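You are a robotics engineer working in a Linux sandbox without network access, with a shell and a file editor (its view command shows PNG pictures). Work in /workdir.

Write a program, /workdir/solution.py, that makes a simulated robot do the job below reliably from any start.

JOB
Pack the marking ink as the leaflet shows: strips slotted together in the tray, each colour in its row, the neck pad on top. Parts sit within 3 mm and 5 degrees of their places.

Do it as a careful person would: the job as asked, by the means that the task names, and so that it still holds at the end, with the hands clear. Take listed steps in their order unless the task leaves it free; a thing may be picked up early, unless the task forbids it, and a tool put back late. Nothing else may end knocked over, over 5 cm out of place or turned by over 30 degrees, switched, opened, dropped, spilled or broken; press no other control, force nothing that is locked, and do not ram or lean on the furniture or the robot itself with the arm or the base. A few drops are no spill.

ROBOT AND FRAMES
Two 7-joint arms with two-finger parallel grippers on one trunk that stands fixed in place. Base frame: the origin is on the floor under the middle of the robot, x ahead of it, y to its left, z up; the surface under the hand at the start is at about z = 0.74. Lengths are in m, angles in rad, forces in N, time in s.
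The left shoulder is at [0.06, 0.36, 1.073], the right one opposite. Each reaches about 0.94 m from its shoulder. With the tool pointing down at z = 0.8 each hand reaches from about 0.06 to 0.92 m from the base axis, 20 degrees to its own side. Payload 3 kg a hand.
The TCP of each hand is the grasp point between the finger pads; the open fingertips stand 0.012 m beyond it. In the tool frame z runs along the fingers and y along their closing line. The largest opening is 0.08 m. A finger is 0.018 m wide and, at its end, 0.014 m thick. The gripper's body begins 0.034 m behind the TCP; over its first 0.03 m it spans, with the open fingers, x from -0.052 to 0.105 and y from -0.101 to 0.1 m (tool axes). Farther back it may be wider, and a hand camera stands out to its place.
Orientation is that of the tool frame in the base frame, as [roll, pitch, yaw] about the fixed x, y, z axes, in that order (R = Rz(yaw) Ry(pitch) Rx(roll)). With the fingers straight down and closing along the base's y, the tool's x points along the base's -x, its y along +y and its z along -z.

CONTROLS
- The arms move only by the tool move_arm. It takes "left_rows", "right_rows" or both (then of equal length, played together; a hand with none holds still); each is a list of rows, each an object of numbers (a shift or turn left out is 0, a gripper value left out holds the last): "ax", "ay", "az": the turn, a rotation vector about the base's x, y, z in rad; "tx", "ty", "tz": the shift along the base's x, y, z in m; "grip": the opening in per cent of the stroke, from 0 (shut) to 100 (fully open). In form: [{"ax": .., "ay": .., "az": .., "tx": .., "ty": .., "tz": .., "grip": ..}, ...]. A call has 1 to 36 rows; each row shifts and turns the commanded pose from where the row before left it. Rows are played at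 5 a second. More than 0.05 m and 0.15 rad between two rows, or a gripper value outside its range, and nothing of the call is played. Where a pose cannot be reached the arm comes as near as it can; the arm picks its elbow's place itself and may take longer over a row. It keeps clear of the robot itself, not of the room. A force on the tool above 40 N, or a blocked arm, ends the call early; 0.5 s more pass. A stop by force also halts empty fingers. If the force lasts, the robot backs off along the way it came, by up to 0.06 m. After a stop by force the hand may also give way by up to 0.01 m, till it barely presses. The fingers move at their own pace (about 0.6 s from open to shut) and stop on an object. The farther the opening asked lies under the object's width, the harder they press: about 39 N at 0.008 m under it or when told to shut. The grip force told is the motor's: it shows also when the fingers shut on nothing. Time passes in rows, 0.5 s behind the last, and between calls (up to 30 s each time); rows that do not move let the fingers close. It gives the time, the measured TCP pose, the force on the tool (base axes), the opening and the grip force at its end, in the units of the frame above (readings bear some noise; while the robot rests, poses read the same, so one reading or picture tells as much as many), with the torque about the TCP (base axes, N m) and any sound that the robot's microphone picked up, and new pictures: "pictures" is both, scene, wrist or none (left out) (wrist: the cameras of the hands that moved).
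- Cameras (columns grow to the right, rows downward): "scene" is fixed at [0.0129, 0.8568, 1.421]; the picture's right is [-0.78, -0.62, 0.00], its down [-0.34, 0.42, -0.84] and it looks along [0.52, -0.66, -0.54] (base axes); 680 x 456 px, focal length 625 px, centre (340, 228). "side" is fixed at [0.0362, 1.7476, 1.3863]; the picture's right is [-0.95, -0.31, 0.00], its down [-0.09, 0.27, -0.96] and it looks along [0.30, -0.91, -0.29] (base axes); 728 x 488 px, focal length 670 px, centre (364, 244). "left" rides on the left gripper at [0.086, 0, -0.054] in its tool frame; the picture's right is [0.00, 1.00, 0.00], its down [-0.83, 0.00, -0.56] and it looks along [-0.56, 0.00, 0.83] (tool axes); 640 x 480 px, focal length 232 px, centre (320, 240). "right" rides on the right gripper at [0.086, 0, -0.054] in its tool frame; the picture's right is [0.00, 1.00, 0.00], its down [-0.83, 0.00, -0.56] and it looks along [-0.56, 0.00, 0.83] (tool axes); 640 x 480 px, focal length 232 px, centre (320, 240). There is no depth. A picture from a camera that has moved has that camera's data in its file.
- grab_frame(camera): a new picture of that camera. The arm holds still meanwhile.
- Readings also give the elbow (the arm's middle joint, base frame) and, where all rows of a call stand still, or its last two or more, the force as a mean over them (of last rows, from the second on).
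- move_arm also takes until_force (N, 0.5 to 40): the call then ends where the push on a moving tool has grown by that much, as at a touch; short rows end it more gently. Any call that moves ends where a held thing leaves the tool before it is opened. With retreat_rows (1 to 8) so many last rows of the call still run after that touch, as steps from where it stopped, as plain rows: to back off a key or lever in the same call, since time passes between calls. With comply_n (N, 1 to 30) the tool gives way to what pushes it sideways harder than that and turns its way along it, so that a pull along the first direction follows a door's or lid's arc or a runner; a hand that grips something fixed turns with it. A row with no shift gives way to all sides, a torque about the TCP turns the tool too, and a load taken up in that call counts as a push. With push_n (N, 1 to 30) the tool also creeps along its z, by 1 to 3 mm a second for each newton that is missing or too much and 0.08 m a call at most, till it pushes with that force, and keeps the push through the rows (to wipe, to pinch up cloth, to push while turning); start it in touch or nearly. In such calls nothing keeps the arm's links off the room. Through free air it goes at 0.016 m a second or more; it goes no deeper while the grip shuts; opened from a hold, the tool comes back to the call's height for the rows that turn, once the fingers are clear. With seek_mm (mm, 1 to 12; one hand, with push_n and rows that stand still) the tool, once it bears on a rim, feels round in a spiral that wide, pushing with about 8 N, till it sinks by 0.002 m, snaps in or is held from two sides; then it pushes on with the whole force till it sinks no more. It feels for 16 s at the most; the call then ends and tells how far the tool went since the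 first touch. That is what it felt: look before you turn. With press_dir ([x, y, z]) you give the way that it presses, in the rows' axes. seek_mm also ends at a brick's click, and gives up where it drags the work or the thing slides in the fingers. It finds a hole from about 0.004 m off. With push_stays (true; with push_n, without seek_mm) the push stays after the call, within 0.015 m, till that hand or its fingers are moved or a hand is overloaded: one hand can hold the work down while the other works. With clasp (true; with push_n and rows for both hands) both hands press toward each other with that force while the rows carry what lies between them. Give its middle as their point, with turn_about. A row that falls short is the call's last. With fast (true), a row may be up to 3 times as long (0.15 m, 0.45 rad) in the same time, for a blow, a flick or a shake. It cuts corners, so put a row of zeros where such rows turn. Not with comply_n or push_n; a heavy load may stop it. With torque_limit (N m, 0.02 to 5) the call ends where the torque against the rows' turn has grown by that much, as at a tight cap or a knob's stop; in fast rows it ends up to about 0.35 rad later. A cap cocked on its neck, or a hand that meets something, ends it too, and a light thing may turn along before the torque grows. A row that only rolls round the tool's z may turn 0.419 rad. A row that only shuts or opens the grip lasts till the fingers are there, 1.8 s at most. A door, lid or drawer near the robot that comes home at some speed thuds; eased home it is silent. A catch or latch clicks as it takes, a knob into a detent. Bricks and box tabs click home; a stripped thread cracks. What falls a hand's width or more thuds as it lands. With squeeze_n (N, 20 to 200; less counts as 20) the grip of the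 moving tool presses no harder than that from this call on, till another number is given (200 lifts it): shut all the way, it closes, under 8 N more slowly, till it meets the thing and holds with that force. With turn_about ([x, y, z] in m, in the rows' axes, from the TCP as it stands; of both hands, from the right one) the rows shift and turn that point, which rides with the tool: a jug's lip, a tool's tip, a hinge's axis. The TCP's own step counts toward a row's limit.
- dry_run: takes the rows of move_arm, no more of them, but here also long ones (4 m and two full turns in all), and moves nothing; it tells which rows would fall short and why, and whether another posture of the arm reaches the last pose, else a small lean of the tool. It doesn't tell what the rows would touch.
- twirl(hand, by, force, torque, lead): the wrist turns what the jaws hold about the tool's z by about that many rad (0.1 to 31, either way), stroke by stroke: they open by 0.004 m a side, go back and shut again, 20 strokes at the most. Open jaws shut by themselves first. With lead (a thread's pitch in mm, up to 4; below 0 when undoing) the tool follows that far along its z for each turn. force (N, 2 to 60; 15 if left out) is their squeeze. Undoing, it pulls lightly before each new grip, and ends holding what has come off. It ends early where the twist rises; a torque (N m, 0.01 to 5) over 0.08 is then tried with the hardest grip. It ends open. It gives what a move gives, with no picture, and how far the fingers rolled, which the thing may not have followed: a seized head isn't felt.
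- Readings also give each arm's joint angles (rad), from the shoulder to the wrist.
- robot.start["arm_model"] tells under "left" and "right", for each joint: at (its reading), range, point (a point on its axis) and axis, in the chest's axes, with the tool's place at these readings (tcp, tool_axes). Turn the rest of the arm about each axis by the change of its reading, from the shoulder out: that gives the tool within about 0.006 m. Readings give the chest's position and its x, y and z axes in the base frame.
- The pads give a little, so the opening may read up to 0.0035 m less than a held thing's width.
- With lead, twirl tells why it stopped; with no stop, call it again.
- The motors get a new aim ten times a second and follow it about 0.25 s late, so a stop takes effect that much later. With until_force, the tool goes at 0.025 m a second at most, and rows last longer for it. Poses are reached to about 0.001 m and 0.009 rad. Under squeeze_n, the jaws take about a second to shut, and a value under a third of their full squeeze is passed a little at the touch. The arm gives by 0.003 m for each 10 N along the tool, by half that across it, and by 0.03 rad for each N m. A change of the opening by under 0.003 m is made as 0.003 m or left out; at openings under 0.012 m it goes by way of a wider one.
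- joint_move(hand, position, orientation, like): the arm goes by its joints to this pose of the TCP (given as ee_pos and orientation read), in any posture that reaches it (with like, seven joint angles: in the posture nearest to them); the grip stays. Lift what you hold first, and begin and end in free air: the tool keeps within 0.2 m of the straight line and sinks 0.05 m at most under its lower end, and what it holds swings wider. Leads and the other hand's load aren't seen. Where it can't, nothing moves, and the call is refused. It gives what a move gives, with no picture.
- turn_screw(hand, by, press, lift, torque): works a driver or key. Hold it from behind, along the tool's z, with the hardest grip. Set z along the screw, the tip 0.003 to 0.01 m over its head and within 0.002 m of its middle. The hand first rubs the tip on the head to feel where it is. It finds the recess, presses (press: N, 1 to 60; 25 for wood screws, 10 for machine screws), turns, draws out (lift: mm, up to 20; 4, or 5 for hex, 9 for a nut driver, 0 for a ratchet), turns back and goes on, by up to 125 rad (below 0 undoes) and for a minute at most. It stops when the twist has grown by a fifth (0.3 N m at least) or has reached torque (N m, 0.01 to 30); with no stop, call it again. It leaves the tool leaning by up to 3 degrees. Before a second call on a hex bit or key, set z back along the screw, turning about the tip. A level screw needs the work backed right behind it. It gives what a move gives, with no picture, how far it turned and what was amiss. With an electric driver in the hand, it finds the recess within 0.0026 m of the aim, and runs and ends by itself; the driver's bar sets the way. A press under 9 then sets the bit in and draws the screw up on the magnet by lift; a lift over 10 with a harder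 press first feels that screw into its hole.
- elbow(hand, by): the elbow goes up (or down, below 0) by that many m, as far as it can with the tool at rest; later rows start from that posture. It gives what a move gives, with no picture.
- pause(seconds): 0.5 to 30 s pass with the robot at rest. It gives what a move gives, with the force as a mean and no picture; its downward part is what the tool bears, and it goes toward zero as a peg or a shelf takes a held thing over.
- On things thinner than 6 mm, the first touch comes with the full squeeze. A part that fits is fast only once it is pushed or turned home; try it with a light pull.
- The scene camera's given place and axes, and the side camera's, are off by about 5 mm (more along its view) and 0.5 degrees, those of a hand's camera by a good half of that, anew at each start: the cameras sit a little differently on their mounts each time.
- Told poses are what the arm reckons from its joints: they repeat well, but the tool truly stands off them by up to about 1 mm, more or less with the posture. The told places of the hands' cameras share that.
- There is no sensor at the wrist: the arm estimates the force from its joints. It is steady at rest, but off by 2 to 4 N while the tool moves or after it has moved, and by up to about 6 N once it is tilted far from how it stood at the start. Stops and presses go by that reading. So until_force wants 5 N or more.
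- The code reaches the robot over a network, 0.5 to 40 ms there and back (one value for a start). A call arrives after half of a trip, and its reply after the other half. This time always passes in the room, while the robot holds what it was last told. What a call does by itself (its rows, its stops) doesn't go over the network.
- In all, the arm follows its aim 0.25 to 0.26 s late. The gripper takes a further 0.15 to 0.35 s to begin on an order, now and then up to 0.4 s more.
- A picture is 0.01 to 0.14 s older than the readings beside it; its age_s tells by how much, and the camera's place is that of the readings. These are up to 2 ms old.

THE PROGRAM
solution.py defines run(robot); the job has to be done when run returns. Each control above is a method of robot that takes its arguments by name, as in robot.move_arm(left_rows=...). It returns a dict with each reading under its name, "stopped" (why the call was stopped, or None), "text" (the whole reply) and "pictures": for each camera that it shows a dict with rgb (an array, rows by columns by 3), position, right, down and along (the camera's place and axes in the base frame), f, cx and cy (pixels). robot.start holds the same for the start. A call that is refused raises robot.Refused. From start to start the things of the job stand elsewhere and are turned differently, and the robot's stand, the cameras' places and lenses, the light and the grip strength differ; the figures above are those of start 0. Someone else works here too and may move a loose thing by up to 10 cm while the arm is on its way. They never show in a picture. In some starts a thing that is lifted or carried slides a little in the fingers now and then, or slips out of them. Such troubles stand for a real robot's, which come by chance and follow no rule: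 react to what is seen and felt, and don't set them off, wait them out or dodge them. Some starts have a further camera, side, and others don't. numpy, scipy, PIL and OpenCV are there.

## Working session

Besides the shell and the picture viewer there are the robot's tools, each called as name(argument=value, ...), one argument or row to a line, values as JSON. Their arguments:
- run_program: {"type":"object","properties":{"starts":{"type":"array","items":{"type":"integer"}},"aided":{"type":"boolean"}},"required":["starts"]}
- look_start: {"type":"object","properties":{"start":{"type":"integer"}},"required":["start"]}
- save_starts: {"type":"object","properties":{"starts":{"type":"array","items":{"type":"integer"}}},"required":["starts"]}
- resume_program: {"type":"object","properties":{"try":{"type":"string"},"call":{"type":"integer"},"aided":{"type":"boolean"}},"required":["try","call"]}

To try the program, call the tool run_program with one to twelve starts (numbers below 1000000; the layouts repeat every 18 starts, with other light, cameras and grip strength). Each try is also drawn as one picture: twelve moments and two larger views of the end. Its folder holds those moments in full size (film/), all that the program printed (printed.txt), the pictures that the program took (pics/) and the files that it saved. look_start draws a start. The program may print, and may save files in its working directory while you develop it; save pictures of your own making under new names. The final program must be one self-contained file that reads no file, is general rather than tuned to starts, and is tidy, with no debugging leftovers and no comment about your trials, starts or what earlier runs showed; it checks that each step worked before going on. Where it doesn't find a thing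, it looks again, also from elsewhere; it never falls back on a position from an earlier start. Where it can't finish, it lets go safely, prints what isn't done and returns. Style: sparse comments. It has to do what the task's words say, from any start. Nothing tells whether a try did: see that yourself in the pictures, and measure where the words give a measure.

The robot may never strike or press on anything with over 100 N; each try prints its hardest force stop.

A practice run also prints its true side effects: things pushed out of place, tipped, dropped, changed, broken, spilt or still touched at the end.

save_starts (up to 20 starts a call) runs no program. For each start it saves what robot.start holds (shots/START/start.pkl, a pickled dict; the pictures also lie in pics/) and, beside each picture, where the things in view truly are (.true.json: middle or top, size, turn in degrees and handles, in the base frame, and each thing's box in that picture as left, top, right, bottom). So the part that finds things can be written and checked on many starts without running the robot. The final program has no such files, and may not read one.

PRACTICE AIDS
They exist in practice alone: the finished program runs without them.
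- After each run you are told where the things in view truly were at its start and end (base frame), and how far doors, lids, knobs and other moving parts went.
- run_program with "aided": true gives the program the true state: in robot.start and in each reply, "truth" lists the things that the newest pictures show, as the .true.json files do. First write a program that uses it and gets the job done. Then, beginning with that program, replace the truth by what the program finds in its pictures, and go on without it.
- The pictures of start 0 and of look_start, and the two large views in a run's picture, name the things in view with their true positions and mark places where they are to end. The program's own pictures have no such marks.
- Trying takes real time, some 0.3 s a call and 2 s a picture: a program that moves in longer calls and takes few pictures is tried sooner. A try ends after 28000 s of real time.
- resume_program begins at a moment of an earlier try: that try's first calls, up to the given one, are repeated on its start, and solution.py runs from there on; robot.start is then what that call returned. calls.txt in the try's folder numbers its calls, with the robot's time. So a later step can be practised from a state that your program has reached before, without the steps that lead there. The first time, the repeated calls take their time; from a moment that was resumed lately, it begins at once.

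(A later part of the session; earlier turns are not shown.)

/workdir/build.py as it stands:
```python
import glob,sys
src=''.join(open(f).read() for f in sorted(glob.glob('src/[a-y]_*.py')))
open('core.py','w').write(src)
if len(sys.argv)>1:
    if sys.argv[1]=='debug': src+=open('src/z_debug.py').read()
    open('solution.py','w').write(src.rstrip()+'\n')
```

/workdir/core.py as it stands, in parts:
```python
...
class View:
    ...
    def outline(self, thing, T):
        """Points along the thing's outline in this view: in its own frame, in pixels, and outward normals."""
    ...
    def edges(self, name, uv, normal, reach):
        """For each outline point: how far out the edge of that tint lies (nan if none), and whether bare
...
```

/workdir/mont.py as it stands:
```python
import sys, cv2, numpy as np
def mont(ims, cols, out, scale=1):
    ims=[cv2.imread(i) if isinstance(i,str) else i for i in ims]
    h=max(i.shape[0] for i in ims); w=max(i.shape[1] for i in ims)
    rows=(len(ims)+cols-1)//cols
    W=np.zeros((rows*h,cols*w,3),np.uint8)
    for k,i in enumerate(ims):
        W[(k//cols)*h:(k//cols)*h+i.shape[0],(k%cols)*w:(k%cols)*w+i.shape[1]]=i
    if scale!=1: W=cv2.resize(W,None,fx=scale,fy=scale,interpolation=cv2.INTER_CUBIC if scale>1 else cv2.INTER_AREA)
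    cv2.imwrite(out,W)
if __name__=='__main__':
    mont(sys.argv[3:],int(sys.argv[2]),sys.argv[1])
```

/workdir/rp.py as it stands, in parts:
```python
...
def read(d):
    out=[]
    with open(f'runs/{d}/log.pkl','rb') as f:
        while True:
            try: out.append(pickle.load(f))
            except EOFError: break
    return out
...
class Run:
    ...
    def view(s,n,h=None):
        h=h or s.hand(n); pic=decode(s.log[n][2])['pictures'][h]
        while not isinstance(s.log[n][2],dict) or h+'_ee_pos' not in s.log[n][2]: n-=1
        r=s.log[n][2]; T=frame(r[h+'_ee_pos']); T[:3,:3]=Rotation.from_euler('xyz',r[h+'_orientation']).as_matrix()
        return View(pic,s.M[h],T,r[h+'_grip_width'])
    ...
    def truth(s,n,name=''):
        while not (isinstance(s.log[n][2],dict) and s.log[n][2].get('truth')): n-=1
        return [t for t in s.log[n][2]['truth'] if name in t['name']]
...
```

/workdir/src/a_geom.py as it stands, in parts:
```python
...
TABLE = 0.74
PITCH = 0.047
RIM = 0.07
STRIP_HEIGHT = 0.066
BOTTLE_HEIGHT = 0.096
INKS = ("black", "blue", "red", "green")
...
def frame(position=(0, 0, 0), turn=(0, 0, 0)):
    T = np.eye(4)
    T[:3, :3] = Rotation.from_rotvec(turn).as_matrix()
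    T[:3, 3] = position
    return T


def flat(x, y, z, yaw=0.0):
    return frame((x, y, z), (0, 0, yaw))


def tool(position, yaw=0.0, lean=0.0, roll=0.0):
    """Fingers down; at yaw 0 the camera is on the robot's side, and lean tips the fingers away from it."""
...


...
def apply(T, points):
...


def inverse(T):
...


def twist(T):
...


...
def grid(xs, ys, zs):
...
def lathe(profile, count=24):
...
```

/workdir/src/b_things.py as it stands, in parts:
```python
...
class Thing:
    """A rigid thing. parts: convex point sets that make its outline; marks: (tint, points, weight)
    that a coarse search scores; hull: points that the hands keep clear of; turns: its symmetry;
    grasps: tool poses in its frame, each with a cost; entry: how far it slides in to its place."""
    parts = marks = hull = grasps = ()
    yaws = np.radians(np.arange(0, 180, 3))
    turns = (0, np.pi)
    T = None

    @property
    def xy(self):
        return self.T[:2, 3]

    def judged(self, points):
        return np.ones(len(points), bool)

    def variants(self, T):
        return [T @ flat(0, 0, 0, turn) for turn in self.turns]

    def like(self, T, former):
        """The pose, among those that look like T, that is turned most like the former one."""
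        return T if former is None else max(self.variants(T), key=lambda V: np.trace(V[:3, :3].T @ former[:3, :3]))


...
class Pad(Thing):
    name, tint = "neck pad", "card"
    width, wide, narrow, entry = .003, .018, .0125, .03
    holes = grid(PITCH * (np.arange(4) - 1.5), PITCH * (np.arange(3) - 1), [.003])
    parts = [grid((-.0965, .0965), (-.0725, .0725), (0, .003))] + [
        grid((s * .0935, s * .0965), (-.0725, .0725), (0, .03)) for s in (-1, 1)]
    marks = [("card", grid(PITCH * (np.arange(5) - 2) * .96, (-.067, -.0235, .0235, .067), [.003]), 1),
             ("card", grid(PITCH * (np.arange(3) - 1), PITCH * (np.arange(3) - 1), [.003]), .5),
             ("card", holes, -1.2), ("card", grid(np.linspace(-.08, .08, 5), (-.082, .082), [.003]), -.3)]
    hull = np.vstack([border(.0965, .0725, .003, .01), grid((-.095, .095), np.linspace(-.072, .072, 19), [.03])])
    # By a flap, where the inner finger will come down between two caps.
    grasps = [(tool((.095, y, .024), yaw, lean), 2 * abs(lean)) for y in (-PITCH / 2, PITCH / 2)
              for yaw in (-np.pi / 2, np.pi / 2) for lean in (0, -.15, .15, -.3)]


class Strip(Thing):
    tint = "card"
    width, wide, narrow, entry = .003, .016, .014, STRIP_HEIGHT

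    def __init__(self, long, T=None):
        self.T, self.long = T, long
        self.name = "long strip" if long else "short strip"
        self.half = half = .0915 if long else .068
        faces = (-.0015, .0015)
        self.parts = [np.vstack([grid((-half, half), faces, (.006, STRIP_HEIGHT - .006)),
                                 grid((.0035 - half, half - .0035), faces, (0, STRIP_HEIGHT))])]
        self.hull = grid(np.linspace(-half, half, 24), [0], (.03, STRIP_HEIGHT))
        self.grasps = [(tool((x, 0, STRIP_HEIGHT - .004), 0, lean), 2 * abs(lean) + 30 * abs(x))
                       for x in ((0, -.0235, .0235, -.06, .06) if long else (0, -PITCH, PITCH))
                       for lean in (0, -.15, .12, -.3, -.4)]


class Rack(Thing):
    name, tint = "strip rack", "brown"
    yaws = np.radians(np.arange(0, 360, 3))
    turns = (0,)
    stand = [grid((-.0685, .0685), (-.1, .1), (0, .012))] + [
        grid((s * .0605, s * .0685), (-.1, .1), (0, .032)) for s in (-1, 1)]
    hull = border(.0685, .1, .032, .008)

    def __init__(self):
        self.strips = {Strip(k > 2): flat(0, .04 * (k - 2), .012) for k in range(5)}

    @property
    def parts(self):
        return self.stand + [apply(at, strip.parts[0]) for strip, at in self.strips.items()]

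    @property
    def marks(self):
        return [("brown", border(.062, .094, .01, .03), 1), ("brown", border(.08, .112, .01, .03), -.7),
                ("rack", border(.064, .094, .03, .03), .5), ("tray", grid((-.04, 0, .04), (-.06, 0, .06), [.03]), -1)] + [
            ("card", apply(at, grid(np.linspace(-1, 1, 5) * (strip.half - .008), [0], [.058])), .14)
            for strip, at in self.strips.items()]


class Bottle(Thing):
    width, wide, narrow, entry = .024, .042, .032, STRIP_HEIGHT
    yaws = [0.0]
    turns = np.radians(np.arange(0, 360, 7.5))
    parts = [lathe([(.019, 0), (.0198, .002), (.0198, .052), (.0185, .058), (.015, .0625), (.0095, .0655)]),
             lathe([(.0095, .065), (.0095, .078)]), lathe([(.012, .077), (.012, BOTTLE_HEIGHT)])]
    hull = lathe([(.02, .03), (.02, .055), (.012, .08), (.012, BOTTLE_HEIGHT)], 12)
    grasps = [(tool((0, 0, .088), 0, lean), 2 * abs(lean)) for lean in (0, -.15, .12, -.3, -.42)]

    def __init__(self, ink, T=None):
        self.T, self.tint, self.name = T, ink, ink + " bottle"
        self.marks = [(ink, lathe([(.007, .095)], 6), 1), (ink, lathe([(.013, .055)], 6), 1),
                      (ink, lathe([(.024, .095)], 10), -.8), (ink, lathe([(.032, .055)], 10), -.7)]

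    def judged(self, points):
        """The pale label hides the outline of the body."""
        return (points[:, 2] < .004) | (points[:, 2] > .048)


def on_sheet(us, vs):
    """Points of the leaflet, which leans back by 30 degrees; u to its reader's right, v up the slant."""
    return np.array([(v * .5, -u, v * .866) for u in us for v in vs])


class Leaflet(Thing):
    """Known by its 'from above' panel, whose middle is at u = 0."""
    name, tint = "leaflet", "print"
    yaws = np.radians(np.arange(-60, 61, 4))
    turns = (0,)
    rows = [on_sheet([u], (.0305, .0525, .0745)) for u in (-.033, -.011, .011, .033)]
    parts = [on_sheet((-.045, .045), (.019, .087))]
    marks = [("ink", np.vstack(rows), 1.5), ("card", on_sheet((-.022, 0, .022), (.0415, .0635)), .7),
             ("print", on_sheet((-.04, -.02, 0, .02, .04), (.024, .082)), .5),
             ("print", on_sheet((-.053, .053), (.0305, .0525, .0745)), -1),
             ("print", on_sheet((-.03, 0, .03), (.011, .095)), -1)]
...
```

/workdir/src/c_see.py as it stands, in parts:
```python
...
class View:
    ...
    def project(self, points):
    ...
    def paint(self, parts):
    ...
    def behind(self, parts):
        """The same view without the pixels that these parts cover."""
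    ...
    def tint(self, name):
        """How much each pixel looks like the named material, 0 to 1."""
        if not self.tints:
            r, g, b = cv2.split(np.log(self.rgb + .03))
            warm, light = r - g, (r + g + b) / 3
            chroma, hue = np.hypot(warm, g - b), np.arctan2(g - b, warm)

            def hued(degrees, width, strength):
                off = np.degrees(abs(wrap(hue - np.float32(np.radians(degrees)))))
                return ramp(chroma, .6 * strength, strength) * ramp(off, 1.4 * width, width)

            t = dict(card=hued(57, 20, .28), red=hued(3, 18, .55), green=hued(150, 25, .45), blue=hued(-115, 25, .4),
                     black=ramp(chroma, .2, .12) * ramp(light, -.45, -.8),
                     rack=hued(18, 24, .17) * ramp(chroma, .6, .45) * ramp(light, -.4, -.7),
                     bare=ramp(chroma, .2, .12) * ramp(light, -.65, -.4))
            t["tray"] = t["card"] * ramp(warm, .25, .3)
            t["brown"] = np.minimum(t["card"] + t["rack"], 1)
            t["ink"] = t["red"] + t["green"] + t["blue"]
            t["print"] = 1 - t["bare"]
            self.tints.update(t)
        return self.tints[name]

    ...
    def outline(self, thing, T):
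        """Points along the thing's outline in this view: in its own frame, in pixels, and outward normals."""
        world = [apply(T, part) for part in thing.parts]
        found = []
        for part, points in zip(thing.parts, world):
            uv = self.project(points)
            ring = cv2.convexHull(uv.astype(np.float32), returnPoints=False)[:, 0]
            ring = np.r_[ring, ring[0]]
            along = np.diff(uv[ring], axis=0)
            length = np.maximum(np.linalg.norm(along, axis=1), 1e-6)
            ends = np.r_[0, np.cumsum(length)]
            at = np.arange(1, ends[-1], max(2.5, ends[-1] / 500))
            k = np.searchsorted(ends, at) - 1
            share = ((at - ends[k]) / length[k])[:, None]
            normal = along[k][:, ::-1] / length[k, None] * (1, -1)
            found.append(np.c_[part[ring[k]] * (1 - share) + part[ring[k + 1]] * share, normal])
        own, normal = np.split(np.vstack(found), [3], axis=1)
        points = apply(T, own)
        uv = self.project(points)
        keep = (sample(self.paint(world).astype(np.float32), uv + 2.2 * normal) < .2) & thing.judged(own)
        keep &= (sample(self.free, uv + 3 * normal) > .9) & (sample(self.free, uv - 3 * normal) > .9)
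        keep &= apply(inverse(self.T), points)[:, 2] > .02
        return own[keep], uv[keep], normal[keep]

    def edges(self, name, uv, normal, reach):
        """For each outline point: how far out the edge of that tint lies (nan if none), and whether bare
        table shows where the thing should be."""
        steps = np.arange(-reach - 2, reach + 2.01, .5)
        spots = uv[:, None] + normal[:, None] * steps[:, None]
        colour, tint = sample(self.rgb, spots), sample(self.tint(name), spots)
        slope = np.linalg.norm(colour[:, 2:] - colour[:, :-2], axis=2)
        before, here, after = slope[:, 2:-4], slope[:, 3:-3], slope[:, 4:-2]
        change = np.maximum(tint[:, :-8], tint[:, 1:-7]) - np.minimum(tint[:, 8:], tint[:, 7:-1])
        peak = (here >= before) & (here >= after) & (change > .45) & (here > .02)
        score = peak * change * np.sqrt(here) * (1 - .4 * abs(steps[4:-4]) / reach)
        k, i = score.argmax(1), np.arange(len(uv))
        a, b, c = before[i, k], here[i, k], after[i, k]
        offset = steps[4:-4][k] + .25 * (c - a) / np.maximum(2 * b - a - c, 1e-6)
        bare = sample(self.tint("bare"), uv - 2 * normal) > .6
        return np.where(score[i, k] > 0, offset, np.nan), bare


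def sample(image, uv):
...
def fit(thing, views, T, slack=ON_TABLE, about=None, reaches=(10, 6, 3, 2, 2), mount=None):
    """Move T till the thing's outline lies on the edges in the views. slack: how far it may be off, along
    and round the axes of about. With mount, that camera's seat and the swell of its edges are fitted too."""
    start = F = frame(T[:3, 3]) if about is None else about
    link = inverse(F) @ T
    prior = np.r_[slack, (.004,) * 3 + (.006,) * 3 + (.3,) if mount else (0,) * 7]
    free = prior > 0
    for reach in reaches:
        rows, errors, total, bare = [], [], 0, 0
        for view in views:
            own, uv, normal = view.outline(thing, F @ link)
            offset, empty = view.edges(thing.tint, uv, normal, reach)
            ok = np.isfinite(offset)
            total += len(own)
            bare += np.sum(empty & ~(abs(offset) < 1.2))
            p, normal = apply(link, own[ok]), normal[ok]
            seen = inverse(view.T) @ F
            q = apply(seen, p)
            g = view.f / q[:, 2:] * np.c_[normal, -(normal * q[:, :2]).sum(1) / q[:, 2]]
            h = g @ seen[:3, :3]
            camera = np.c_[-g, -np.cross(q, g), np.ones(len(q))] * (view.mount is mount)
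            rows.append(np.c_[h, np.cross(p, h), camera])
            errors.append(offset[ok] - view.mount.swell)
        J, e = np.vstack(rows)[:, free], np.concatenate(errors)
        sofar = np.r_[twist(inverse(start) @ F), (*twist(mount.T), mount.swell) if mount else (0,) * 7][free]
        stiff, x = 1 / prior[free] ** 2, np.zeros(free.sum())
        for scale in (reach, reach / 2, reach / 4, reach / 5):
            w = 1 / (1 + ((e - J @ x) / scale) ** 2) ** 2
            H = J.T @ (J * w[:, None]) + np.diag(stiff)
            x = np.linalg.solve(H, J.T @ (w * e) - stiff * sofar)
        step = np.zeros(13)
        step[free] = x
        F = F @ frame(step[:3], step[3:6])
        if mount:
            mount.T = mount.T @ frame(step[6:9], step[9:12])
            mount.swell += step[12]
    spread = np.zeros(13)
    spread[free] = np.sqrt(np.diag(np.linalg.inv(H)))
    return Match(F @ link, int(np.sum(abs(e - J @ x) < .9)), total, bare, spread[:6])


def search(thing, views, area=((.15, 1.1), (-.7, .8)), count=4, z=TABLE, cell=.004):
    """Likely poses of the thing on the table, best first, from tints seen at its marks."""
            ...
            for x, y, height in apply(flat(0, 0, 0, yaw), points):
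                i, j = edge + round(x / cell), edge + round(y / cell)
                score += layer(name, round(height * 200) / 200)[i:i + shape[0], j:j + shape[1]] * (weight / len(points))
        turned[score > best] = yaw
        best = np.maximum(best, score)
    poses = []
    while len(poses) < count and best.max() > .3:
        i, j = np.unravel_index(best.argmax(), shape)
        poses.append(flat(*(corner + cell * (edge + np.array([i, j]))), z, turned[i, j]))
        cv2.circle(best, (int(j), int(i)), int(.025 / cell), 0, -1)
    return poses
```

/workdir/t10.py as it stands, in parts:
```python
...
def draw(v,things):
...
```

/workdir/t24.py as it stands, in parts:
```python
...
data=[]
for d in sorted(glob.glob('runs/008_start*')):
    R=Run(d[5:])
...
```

```bash
cd /workdir && cat > t25.py <<'E'
from rp import *
import glob,collections
np.set_printoptions(precision=2,suppress=True,linewidth=200)
data=[]
for d in sorted(glob.glob('runs/008_start*')):
    if d.endswith('start6'): continue
    R=Run(d[5:])
    for m in list(re.finditer(r'^(\d+) \d+s locate (\w+) bottle \((.*?),(.*?),',R.txt,re.M))[::1]:
        n=int(m[1]); v=R.view(n); b=Bottle(m[2],flat(float(m[3]),float(m[4]),TABLE))
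        own,uv,nn=v.outline(b,b.T); o,bare=v.edges(b.tint,uv,nn,4)
        near=v.tool[2,3]<.87
        for p,oo,bb in zip(own,o,bare): data.append((near,INKS.index(m[2]),p[2],oo-v.mount.swell,bb))
D=np.array(data,float)
for near in (0,1):
  for z0,z1 in ((0,.004),(.048,.055),(.055,.06),(.06,.066),(.066,.0769),(.077,.0955),(.0955,.1)):
    s=D[(D[:,0]==near)&(D[:,2]>=z0)&(D[:,2]<z1)]
    if len(s): print(near,z0,z1,len(s),'found',[round(np.isfinite(s[s[:,1]==k,3]).mean(),2) for k in range(4)],'off',np.array([np.nanmedian(s[s[:,1]==k,3]) for k in range(4)]),'sd %.2f bare %.2f'%(np.nanstd(s[:,3]),s[:,4].mean()))
E
python t25.py 2>&1 | sed 's/np.float64//g'
```

```text
0 0 0.004 2208 found [(0.74), (0.38), (0.44), (0.37)] off [-0.07 -0.05 -0.16 -0.1 ] sd 0.98 bare 0.25
0 0.048 0.055 1205 found [(0.99), (1.0), (1.0), (1.0)] off [0.28 0.33 0.26 0.32] sd 0.30 bare 0.00
0 0.055 0.06 817 found [(0.98), (1.0), (1.0), (1.0)] off [0.28 0.25 0.18 0.23] sd 0.36 bare 0.00
0 0.077 0.0955 508 found [(0.98), (1.0), (1.0), (1.0)] off [0.13 0.19 0.15 0.17] sd 0.30 bare 0.00
0 0.0955 0.1 2170 found [(0.99), (1.0), (0.99), (1.0)] off [-0.02 -0.01 -0.06  0.  ] sd 0.25 bare 0.00
1 0 0.004 3329 found [(0.64), (0.7), (0.77), (0.71)] off [-0.01 -0.19 -0.28 -0.19] sd 0.67 bare 0.06
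1 0.048 0.055 1288 found [(0.97), (0.98), (0.93), (0.93)] off [0.63 0.59 0.54 0.57] sd 0.48 bare 0.00
1 0.055 0.06 1880 found [(0.98), (0.86), (0.85), (0.64)] off [ 0.12  0.01 -0.06 -0.14] sd 0.89 bare 0.00
1 0.06 0.066 562 found [(0.96), (0.42), (0.44), (0.21)] off [ 0.9  -0.47 -1.51 -2.35] sd 1.72 bare 0.00
1 0.066 0.0769 87 found [(0.94), (1.0), (1.0), (1.0)] off [1.07 1.09 1.04 1.13] sd 0.43 bare 0.00
1 0.077 0.0955 4277 found [(0.94), (0.97), (0.99), (0.96)] off [0.44 0.38 0.36 0.35] sd 0.69 bare 0.00
1 0.0955 0.1 3679 found [(0.88), (0.67), (0.71), (0.4)] off [ 0.09  0.12 -0.01  0.13] sd 0.83 bare 0.00
```

```bash
cd /workdir && python - <<'E'
import re
p='src/c_see.py'; s=open(p).read()
a=s.index("        steps = np.arange(-reach - 2"); b=s.index("        k, i = score.argmax(1)")
s=s[:a]+'''        steps = np.arange(-reach - 3, reach + 3.01, .5)
        spots = uv[:, None] + normal[:, None] * steps[:, None]
        colour, tint = sample(self.rgb, spots), sample(self.tint(name), spots)
        steps = steps[6:-6]
        slope = np.linalg.norm(colour[:, 2:] - colour[:, :-2], axis=2)
        before, here, after = slope[:, 4:-6], slope[:, 5:-5], slope[:, 6:-4]
        inside = np.max([tint[:, k:k - 12] for k in range(4)], 0)
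        change = inside - np.minimum(tint[:, 9:-3], tint[:, 10:-2])
        peak = (here >= before) & (here >= after) & (change > .45) & (here > .02)
        score = peak * change * np.sqrt(here) * (1 - .4 * abs(steps) / reach)
'''+s[b:]
s=s.replace("offset = steps[4:-4][k] +","offset = steps[k] +")
open(p,'w').write(s)
p='src/b_things.py'; s=open(p).read()
s=s.replace("(.019, 0), (.0198, .002), (.0198, .052), (.0185, .058), (.015, .0625), (.0095, .0655)","(.019, 0), (.02, .002), (.02, .052), (.0185, .058), (.015, .0625), (.0095, .0655)")
s=s.replace("stand = [grid((-.0685, .0685), (-.1, .1), (0, .012))]","stand = [grid((-.0695, .0695), (-.1, .1), (0, .012))]")
open(p,'w').write(s)
E
python build.py; python t25.py 2>&1 | sed 's/np.float64//g'; python - <<'E'
from rp import *
R=Run('008_start13'); v=R.view(184)
print(np.round(v.rgb[362:382,326],2).tolist()); print(np.round(v.tint('green')[362:382,326],2))
E
```

```text
0 0 0.004 2222 found [(0.76), (0.43), (0.49), (0.58)] off [-0.28 -0.25 -0.32 -0.24] sd 0.95 bare 0.23
0 0.048 0.055 1319 found [(1.0), (1.0), (1.0), (1.0)] off [0.1  0.12 0.09 0.14] sd 0.31 bare 0.00
0 0.055 0.06 718 found [(0.99), (1.0), (1.0), (1.0)] off [0.28 0.22 0.16 0.21] sd 0.30 bare 0.00
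0 0.077 0.0955 507 found [(0.98), (1.0), (1.0), (1.0)] off [0.13 0.2  0.15 0.17] sd 0.30 bare 0.00
0 0.0955 0.1 2169 found [(0.99), (1.0), (0.99), (1.0)] off [-0.02 -0.01 -0.06  0.  ] sd 0.25 bare 0.00
1 0 0.004 3349 found [(0.68), (0.72), (0.78), (0.76)] off [-0.18 -0.37 -0.42 -0.4 ] sd 0.83 bare 0.05
1 0.048 0.055 1396 found [(0.96), (1.0), (1.0), (1.0)] off [0.31 0.32 0.21 0.21] sd 0.48 bare 0.00
1 0.055 0.06 1781 found [(0.98), (0.97), (0.94), (0.82)] off [ 0.09  0.07 -0.02 -0.08] sd 0.73 bare 0.00
1 0.06 0.066 558 found [(0.96), (0.66), (0.66), (0.27)] off [ 0.91  0.9   0.77 -0.3 ] sd 1.38 bare 0.00
1 0.066 0.0769 87 found [(0.97), (1.0), (1.0), (1.0)] off [1.07 1.09 1.04 1.13] sd 0.43 bare 0.00
1 0.077 0.0955 4277 found [(0.96), (1.0), (1.0), (0.99)] off [0.46 0.41 0.39 0.42] sd 0.45 bare 0.00
1 0.0955 0.1 3679 found [(0.93), (0.81), (0.79), (0.47)] off [0.09 0.14 0.03 0.1 ] sd 0.78 bare 0.00
[[0.17000000178813934, 0.23000000417232513, 0.18000000715255737], [0.17000000178813934, 0.2199999988079071, 0.18000000715255737], [0.17000000178813934, 0.23000000417232513, 0.18000000715255737], [0.17000000178813934, 0.23000000417232513, 0.1899999976158142], [0.17000000178813934, 0.23000000417232513, 0.18000000715255737], [0.17000000178813934, 0.23000000417232513, 0.18000000715255737], [0.18000000715255737, 0.2199999988079071, 0.18000000715255737], [0.18000000715255737, 0.2199999988079071, 0.18000000715255737], [0.18000000715255737, 0.23000000417232513, 0.18000000715255737], [0.18000000715255737, 0.23000000417232513, 0.1899999976158142], [0.18000000715255737, 0.2199999988079071, 0.18000000715255737], [0.25, 0.2800000011920929, 0.23999999463558197], [0.5600000023841858, 0.5699999928474426, 0.550000011920929], [0.9399999976158142, 0.949999988079071, 0.9599999785423279], [1.090000033378601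, 1.100000023841858, 1.100000023841858], [1.100000023841858, 1.1100000143051147, 1.100000023841858], [1.0800000429153442, 1.090000033378601, 1.090000033378601], [1.0800000429153442, 1.090000033378601, 1.090000033378601], [1.0800000429153442, 1.090000033378601, 1.090000033378601], [1.0800000429153442, 1.090000033378601, 1.090000033378601]]
[0.3  0.26 0.33 0.4  0.28 0.2  0.04 0.   0.14 0.05 0.   0.   0.   0.
 0.   0.   0.   0.   0.   0.  ]
```

```bash
cd /workdir && cp -r src src_v1 && python - <<'E'
p='src/b_things.py'; s=open(p).read()
s=s.replace('''    def judged(self, points):
        return np.ones(len(points), bool)
''','''    def judged(self, points, eye):
        return np.ones(len(points), bool)

    def rims(self, eye):
        """Points on the rims of its holes as seen from the eye, and a little way into each hole."""
        return np.zeros((2, 0, 3))
''')
s=s.replace('''              for yaw in (-np.pi / 2, np.pi / 2) for lean in (0, -.15, .15, -.3)]
''','''              for yaw in (-np.pi / 2, np.pi / 2) for lean in (0, -.15, .15, -.3)]

    def rims(self, eye):
        out = np.tile(lathe([(.0153, 0)], 16), (len(self.holes), 1))
        points = np.repeat(self.holes, 16, 0) + out
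        points[((eye - points) * out).sum(1) < 0, 2] = 0
        return points, points - .05 * out
''')
s=s.replace('''        self.grasps = [(tool((x, 0, STRIP_HEIGHT - .004), 0, lean), 2 * abs(lean) + 30 * abs(x))
                       for x in ((0, -.0235, .0235, -.06, .06) if long else (0, -PITCH, PITCH))
                       for lean in (0, -.15, .12, -.3, -.4)]''','''        self.grasps = [(tool((x, 0, STRIP_HEIGHT - depth), 0, lean), 2 * abs(lean) + 30 * abs(x))
                       for x in ((0, -.0235, .0235, -.06, .06) if long else (0, -PITCH, PITCH))
                       for lean, depth in ((0, .009), (-.15, .008), (.12, .006), (-.3, .005), (-.4, .004))]''')
a=s.index("class Bottle(Thing)"); b=s.index("def on_sheet")
s=s[:a]+'''class Bottle(Thing):
    width, wide, narrow, entry = .024, .038, .032, STRIP_HEIGHT
    yaws = [0.0]
    turns = np.radians(np.arange(0, 360, 7.5))
    parts = [lathe([(.019, 0), (.02, .002), (.02, .052), (.0185, .058), (.015, .0625), (.0095, .0655)]),
             lathe([(.0095, .065), (.0095, .078)]), lathe([(.012, .077), (.012, BOTTLE_HEIGHT)])]
    hull = lathe([(.02, 0), (.02, .018), (.02, .036), (.02, .055), (.012, .08), (.012, BOTTLE_HEIGHT)], 12)
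    # By the cap. The steep leans are for far bottles and for those that lie.
    grasps = [(tool((0, 0, .088), 0, lean) @ frame((0, 0, -.005 * (abs(lean) > 1.3))), 2 * abs(lean))
              for lean in (0, .12, -.15, -.3, -.42, -.6, .6, -.8, .8, 1, -1.2, 1.2, -1.35, 1.35, -1.57, 1.57, -2, 1.9)]

    def __init__(self, ink, T=None):
        self.T, self.tint, self.name = T, ink, ink + " bottle"
        self.marks = [(ink, lathe([(.007, .095)], 6), 1), (ink, lathe([(.013, .055)], 6), 1),
                      (ink, lathe([(.024, .095)], 10), -.8), (ink, lathe([(.032, .055)], 10), -.7)]

    def judged(self, points, eye):
        """The pale label hides the outline of the body, and from above that of the foot too."""
        return (points[:, 2] > .048) | (points[:, 2] < .004) & (np.hypot(*eye[:2]) > .47 * eye[2])


class TippedBottle(Bottle):
    """For the search: a bottle that is tilted by that angle, with its shoulder at that height."""
    yaws = np.radians(np.arange(0, 360, 15))

    def __init__(self, ink, tilt, height):
        super().__init__(ink)
        self.lie = frame((0, 0, height), (0, tilt, 0)) @ frame((0, 0, -.055))
        self.marks = [(name, apply(self.lie, grid([0], ys, zs)), weight) for name, ys, zs, weight in (
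            (ink, [0], (.06, .07, .08, .09), 1), (ink, (-.012, .012), [.052], .8), (ink, (-.024, .024), (.075, .09), -.8),
            (ink, [0], [.115], -.4), ("bare", (-.01, .01), (.003, .02, .035), -.4))]


'''+s[b:]
s=s.replace('''    turns = (0, np.pi)
    T = None
''','''    turns = (0, np.pi)
    lie = np.eye(4)
    T = None
''')
open(p,'w').write(s)

p='src/c_see.py'; s=open(p).read()
s=s.replace("green=hued(150, 25, .45)","green=hued(150, 25, .32)")
a=s.index("        own, normal = np.split(np.vstack(found)"); b=s.index("    def edges(")
s=s[:a]+'''        own, normal = np.split(np.vstack(found), [3], axis=1)
        eye = (inverse(T) @ self.T)[:3, 3]
        outer = sample(self.paint(world).astype(np.float32), self.project(apply(T, own)) + 2.2 * normal) < .2
        rims, inward = thing.rims(eye)
        sight = np.cross(np.cross(inward - rims, (0, 0, 1)), rims - eye) @ (inverse(self.T) @ T)[:3, :3].T
        sight = sight[:, :2] * np.sign(((self.project(apply(T, inward)) - self.project(apply(T, rims))) * sight[:, :2]).sum(1))[:, None]
        own = np.vstack([own[outer], rims])
        normal = np.vstack([normal[outer], sight / np.linalg.norm(sight, axis=1, keepdims=True)])
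        points = apply(T, own)
        uv = self.project(points)
        keep = thing.judged(own, eye) & (apply(inverse(self.T), points)[:, 2] > .02)
        keep &= (sample(self.free, uv + 3 * normal) > .9) & (sample(self.free, uv - 3 * normal) > .9)
        return own[keep], uv[keep], normal[keep]

'''+s[b:]
s=s.replace('''        rows, errors, total, bare = [], [], 0, 0
''','''        rows, errors, limits, total, bare = [], [], [], 0, 0
''')
s=s.replace('''            ok = np.isfinite(offset)
            total += len(own)
            bare += np.sum(empty & ~(abs(offset) < 1.2))
            p, normal = apply(link, own[ok]), normal[ok]
            seen = inverse(view.T) @ F
            q = apply(seen, p)
''','''            ok, seen = np.isfinite(offset), inverse(view.T) @ F
            limit = .7 + .0003 * view.f / apply(seen @ link, own)[:, 2]
            total += len(own)
            bare += np.sum(empty & ~(abs(offset) < limit + .3))
            p, normal = apply(link, own[ok]), normal[ok]
            q = apply(seen, p)
''')
s=s.replace('''            errors.append(offset[ok] - view.mount.swell)
''','''            errors.append(offset[ok] - view.mount.swell)
            limits.append(limit[ok])
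''')
s=s.replace("int(np.sum(abs(e - J @ x) < .9))","int(np.sum(abs(e - J @ x) < np.concatenate(limits)))")
s=s.replace("z, turned[i, j]))","z, turned[i, j]) @ thing.lie)")
open(p,'w').write(s)
E
python build.py; cat > t26.py <<'E'
from rp import *
import glob
np.set_printoptions(precision=2,suppress=True,linewidth=200)
ims=[]
for d in sorted(glob.glob('runs/00[78]_start*')):
    R=Run(d[5:]); m=re.search(r'^(\d+) \d+s seated neck pad',R.txt,re.M)
    if not m: continue
    n=int(m[1]); tt=re.findall(r'locate tray \((.*?),(.*?),.*?,(.*?)\) s',R.txt)
    T0,T1=[flat(float(t[0]),float(t[1]),TABLE,np.radians(float(t[2]))) for t in tt[-2:]]
    v=R.view(n); pad=Pad()
    caps=[apply(T1@flat(*h[:2],.004),p*(1.1,1.1,1)) for h in Pad.holes for p in Bottle.parts[2:]]
    vv=v.behind(caps); mm=fit(pad,[vv],T1@flat(0,0,RIM),reaches=(5,3,2,2)); pad.T=mm.T
    t=R.truth(n,'tray')[0]; Tt=pad.like(flat(*t['centre'][:2],TABLE,np.radians(t['yaw'])),T1)
    f=lambda A:twist(inverse(A)@mm.T)[[0,1,5]]*(1000,1000,57.3)
    print(d[5:],'s%.2f c%.2f h%d'%(mm.share,mm.clash,mm.hits),'vs before',f(T0),'after',f(T1),'true',f(Tt))
    ims.append(draw(vv,[pad])[60:440,40:640])
mont(ims[:4],2,'v/a.png',1.5)
E
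python t26.py
```

```text
007_start0 s0.51 c0.00 h174 vs before [ 0.56 -2.86  0.24] after [ 0.06 -2.81  0.14] true [ 0.58 -3.57  0.14]
007_start4 s0.80 c0.02 h354 vs before [ 0.9  -0.28 -0.06] after [ 0.4  -0.22 -0.06] true [1.47 0.25 0.04]
008_start11 s0.68 c0.02 h296 vs before [0.53 0.21 0.02] after [-0.16  0.09  0.02] true [ 0.24  0.1  -0.48]
008_start13 s0.80 c0.02 h330 vs before [ 1.33 -0.18  0.12] after [-0.08 -0.22  0.02] true [ 1.05  0.58 -0.38]
008_start3 s0.43 c0.03 h145 vs before [-0.14  3.85  0.19] after [-0.13  4.05  0.09] true [-0.83  5.06  0.29]
008_start8 s0.65 c0.20 h272 vs before [-0.33  0.42 -0.25] after [-0.58 -0.06 -0.05] true [-1.12 -0.4  -1.05]
008_start9 s0.81 c0.01 h318 vs before [ 0.01  0.07 -0.24] after [ 0.78  0.31 -0.04] true [ 0.06 -0.23 -1.04]
```

View /workdir/v/a.png

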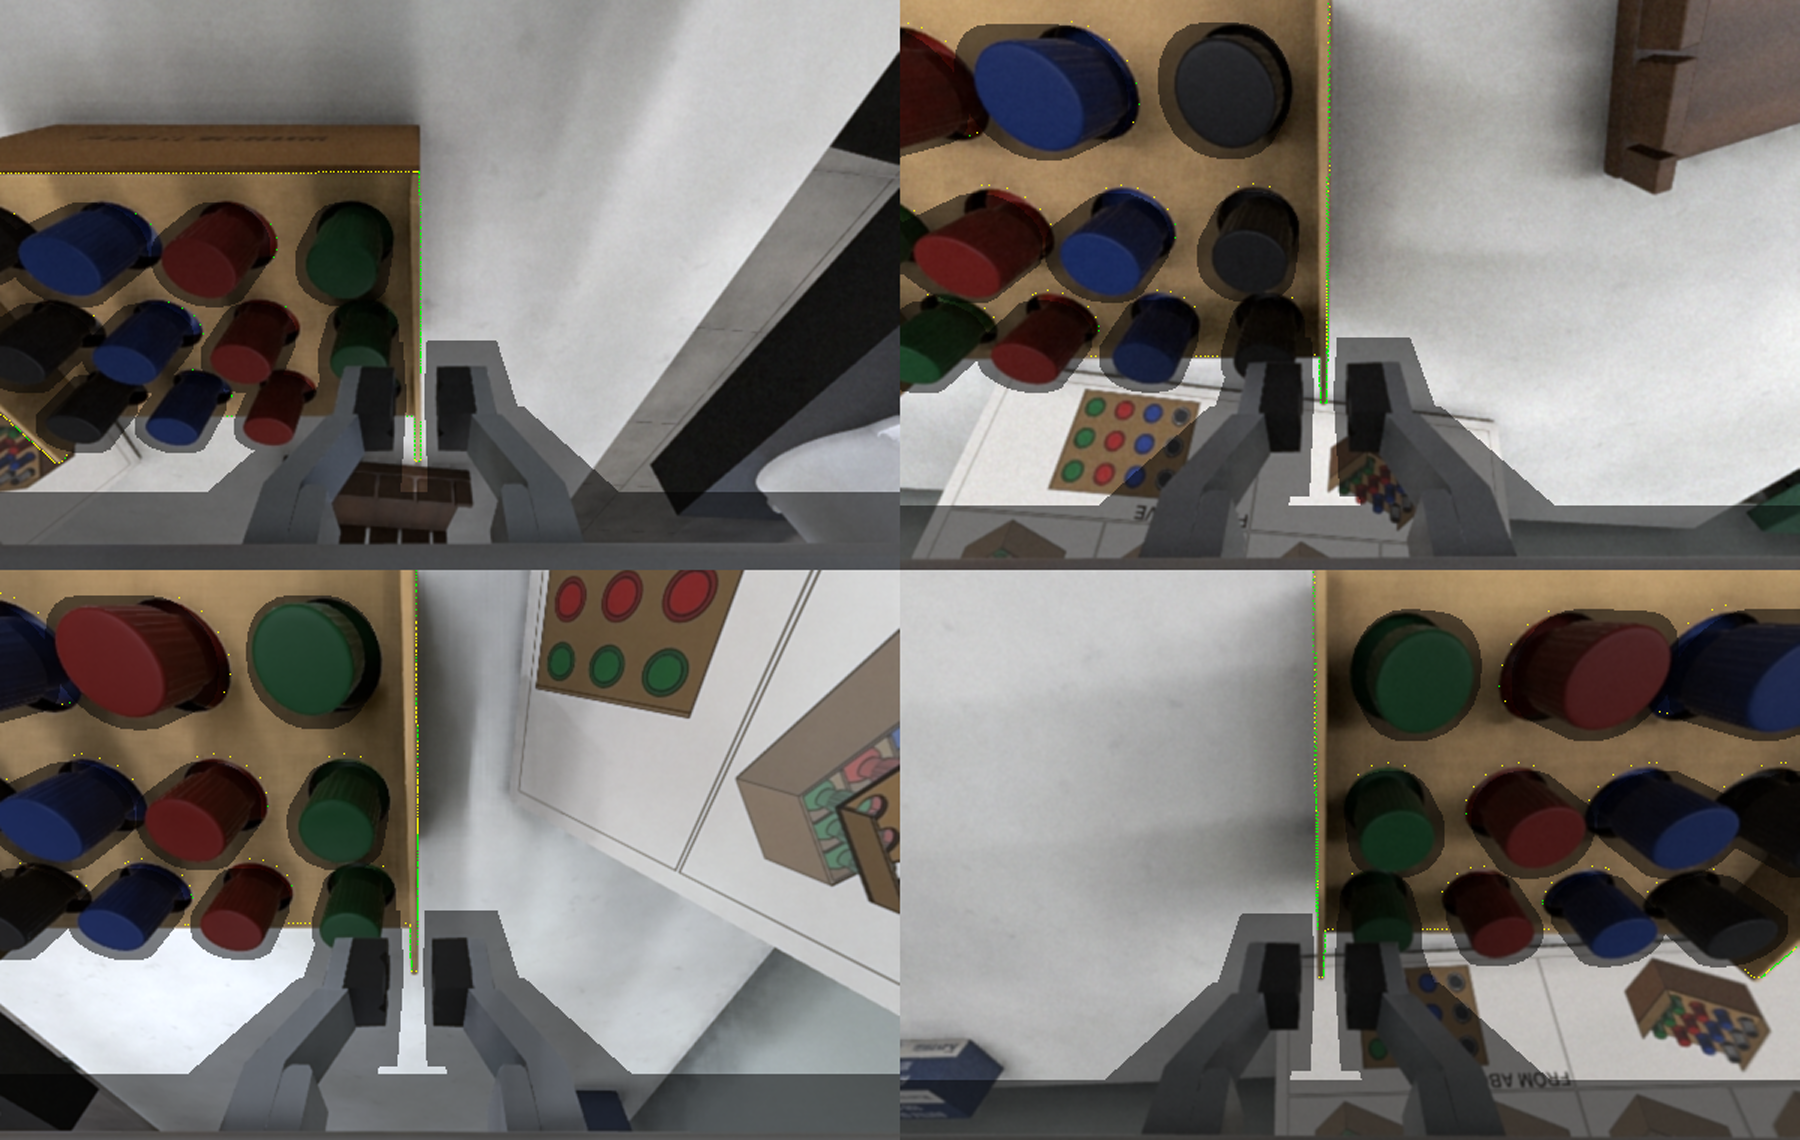

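```bash
cd /workdir && cat > t27.py <<'E'
from rp import *
import glob
np.set_printoptions(precision=2,suppress=True,linewidth=200)
ims=[]
for d in sorted(glob.glob('runs/00[78]_start*')):
    R=Run(d[5:]); ms=re.findall(r'^(\d+) \d+s locate neck pad \((.*?),(.*?),.*?,(.*?)\) s',R.txt,re.M)
    if 'seated neck' not in R.txt: continue
    for t in ms[-2:-1]:
        v=R.view(int(t[0])); pad=Pad(); T=flat(float(t[1]),float(t[2]),TABLE,np.radians(float(t[3])))
        mm=fit(pad,[v],T); pad.T=mm.T
        own,uv,nn=v.outline(pad,pad.T); o,b=v.edges('card',uv,nn,5); dep=apply(inverse(v.T)@pad.T,own)[:,2]; o=(o-v.mount.swell)*dep/v.f*1000
        hole=(abs(own[:,0])<.09)&(abs(own[:,1])<.07)
        print(d[5:],'s%.2f'%mm.share,'moved',twist(inverse(T)@mm.T)[[0,1,5]]*(1000,1000,57.3),'near rim %.2f far rim %.2f outer %.2f'%(np.nanmedian(o[hole&(own[:,2]>0)]),np.nanmedian(o[hole&(own[:,2]==0)]),np.nanmedian(o[~hole])))
        ims.append(draw(v,[pad])[60:440,40:640])
mont(ims[:2],2,'v/a.png',1.5)
E
python t27.py
```

```text
007_start0 s0.96 moved [-0.09 -0.44  0.04] near rim 0.20 far rim -0.21 outer 0.17
007_start4 s0.83 moved [ 0.02 -0.08 -0.02] near rim 0.57 far rim -0.31 outer 0.28
008_start11 s0.85 moved [-0.08 -0.12 -0.01] near rim 0.47 far rim -0.45 outer 0.21
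008_start13 s0.78 moved [ 0.02 -0.06  0.03] near rim 0.57 far rim -0.40 outer 0.14
008_start3 s0.83 moved [ 0.09 -0.23  0.02] near rim 0.47 far rim -0.40 outer 0.20
008_start8 s0.73 moved [ 0.11 -0.05  0.03] near rim 0.65 far rim -0.26 outer 0.13
008_start9 s0.89 moved [ 0.03 -0.1   0.01] near rim 0.39 far rim -0.15 outer 0.06
```

View /workdir/v/a.png

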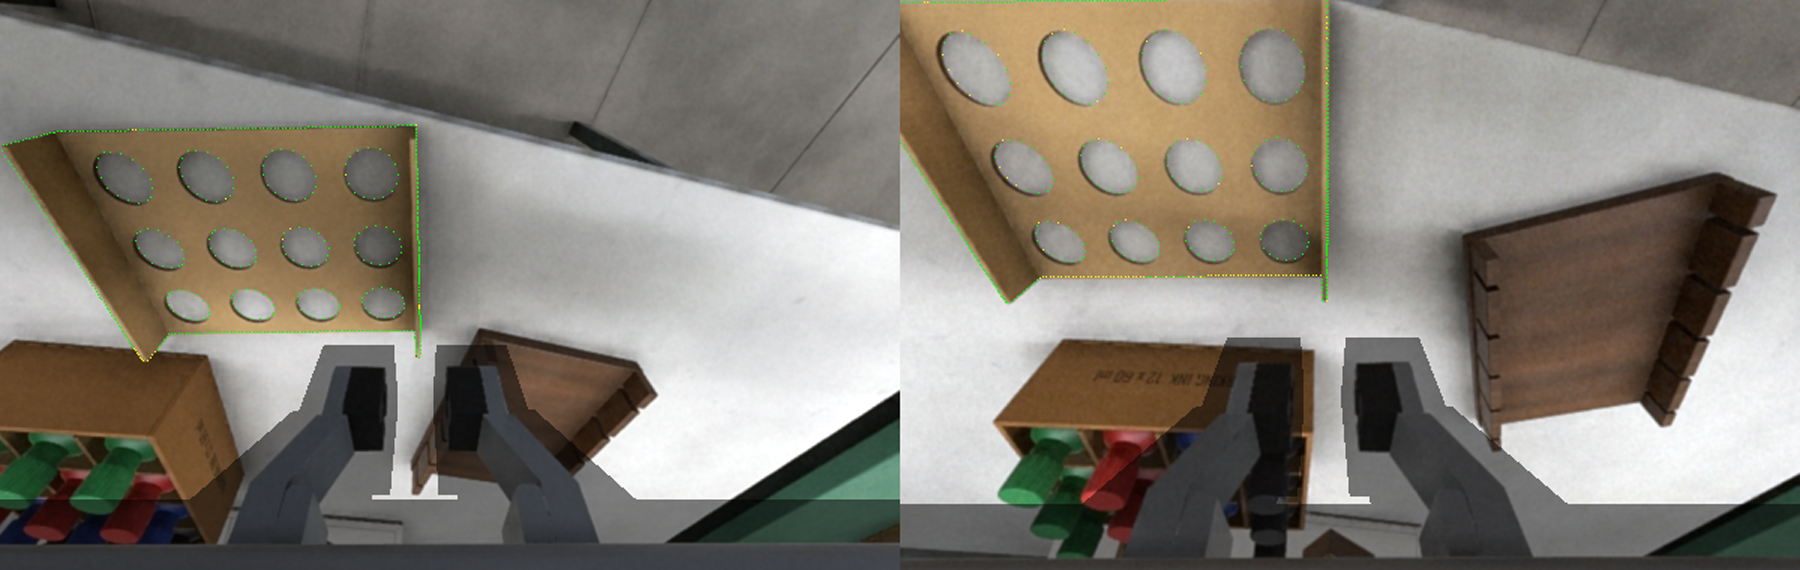

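```bash
cd /workdir && sed -i 's/mm=fit(pad,\[vv\],T1@flat(0,0,RIM),reaches=(5,3,2,2))/mm=fit(pad,[vv],T1@flat(0,0,RIM),(.01,.01,.005,0,0,.1),reaches=(14,10,8,5,3,2,2))/; s/\[\[0,1,5\]\]\*(1000,1000,57.3)/[[0,1,2,5]]*(1000,1000,1000,57.3)/; s/,.true.,f(Tt))/,"tool x",(mm.T[:3,3]-T1[:3,3]-(0,0,RIM))@v.tool[:3,:2]*1000)/; s/vv=v.behind(caps)/vv=v.behind([c*1 for c in caps])/; s/p\*(1.1,1.1,1)/p*(.9,.9,1)/' t26.py && python t26.py; for d in runs/00[78]_start*; do grep -B4 "seated neck" $d/dbg.txt | grep -E "check_grasp|feel" | cut -c1-90 | tr '\n' ' '; echo; done | grep .
```

```text
007_start0 s0.55 c0.00 h216 vs before [ 0.55 -3.11 69.58  0.22] after [ 0.04 -3.06 69.58  0.12] tool x [-3.06  0.04]
007_start4 s0.80 c0.09 h383 vs before [ 0.83 -0.08 71.64 -0.04] after [ 0.33 -0.02 71.64 -0.04] tool x [ 0.02 -0.34]
008_start11 s0.69 c0.08 h334 vs before [ 0.63 -0.08 72.6   0.02] after [-0.07 -0.2  72.6   0.02] tool x [-0.2  -0.07]
008_start13 s0.80 c0.08 h359 vs before [ 1.4   0.03 72.38  0.11] after [-0.01 -0.   72.38  0.01] tool x [0.01 0.  ]
008_start3 s0.42 c0.02 h164 vs before [-0.    3.15 70.21  0.04] after [ 0.01  3.35 70.21 -0.06] tool x [-3.35  0.  ]
008_start8 s0.64 c0.23 h296 vs before [-0.42  0.71 72.69 -0.23] after [-0.66  0.23 72.69 -0.03] tool x [-0.24  0.66]
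008_start9 s0.77 c0.01 h334 vs before [-0.    0.07 70.   -0.25] after [ 0.77  0.3  70.   -0.05] tool x [0.3  0.77]
224 460s check_grasp s0.63 c0.00 h112 [-1.1 0.5 -0.8 0.2 2.2 -0.2] w2.6 226 464s feel 2.7 F[2.6, -1.2, 0.3] 
226 419s check_grasp s0.80 c0.00 h170 [-0.2 0.2 -1.0 1.2 0.9 -4.3] w2.4 228 423s feel 2.9 F[1.9, 2.1, 0.7] 
197 410s check_grasp s0.78 c0.00 h213 [-0.0 -0.5 -1.7 -0.7 7.3 0.4] w2.5 199 414s feel 0.0 F[-0.7, -0.1, 2.2] 
208 425s check_grasp s0.79 c0.01 h171 [-0.6 -0.7 -1.7 -2.0 3.5 -0.6] w2.7 210 429s feel 0.0 F[-0.1, -0.7, 5.4] 
221 467s check_grasp s0.60 c0.00 h136 [-0.1 0.3 -1.3 -2.3 -2.6 0.2] w2.7 223 471s feel 0.0 F[-0.3, -1.8, 3.8] 
194 388s check_grasp s0.40 c0.19 h94 [-1.9 0.3 -2.5 -4.2 22.6 -9.2] w2.3 196 392s feel 2.7 F[-1.1, -0.6, 1.7] 
203 429s check_grasp s0.79 c0.02 h171 [-0.3 -0.0 -1.5 1.4 3.8 4.2] w2.6 205 433s feel 2.8 F[0.1, -0.5, 1.4] 
```

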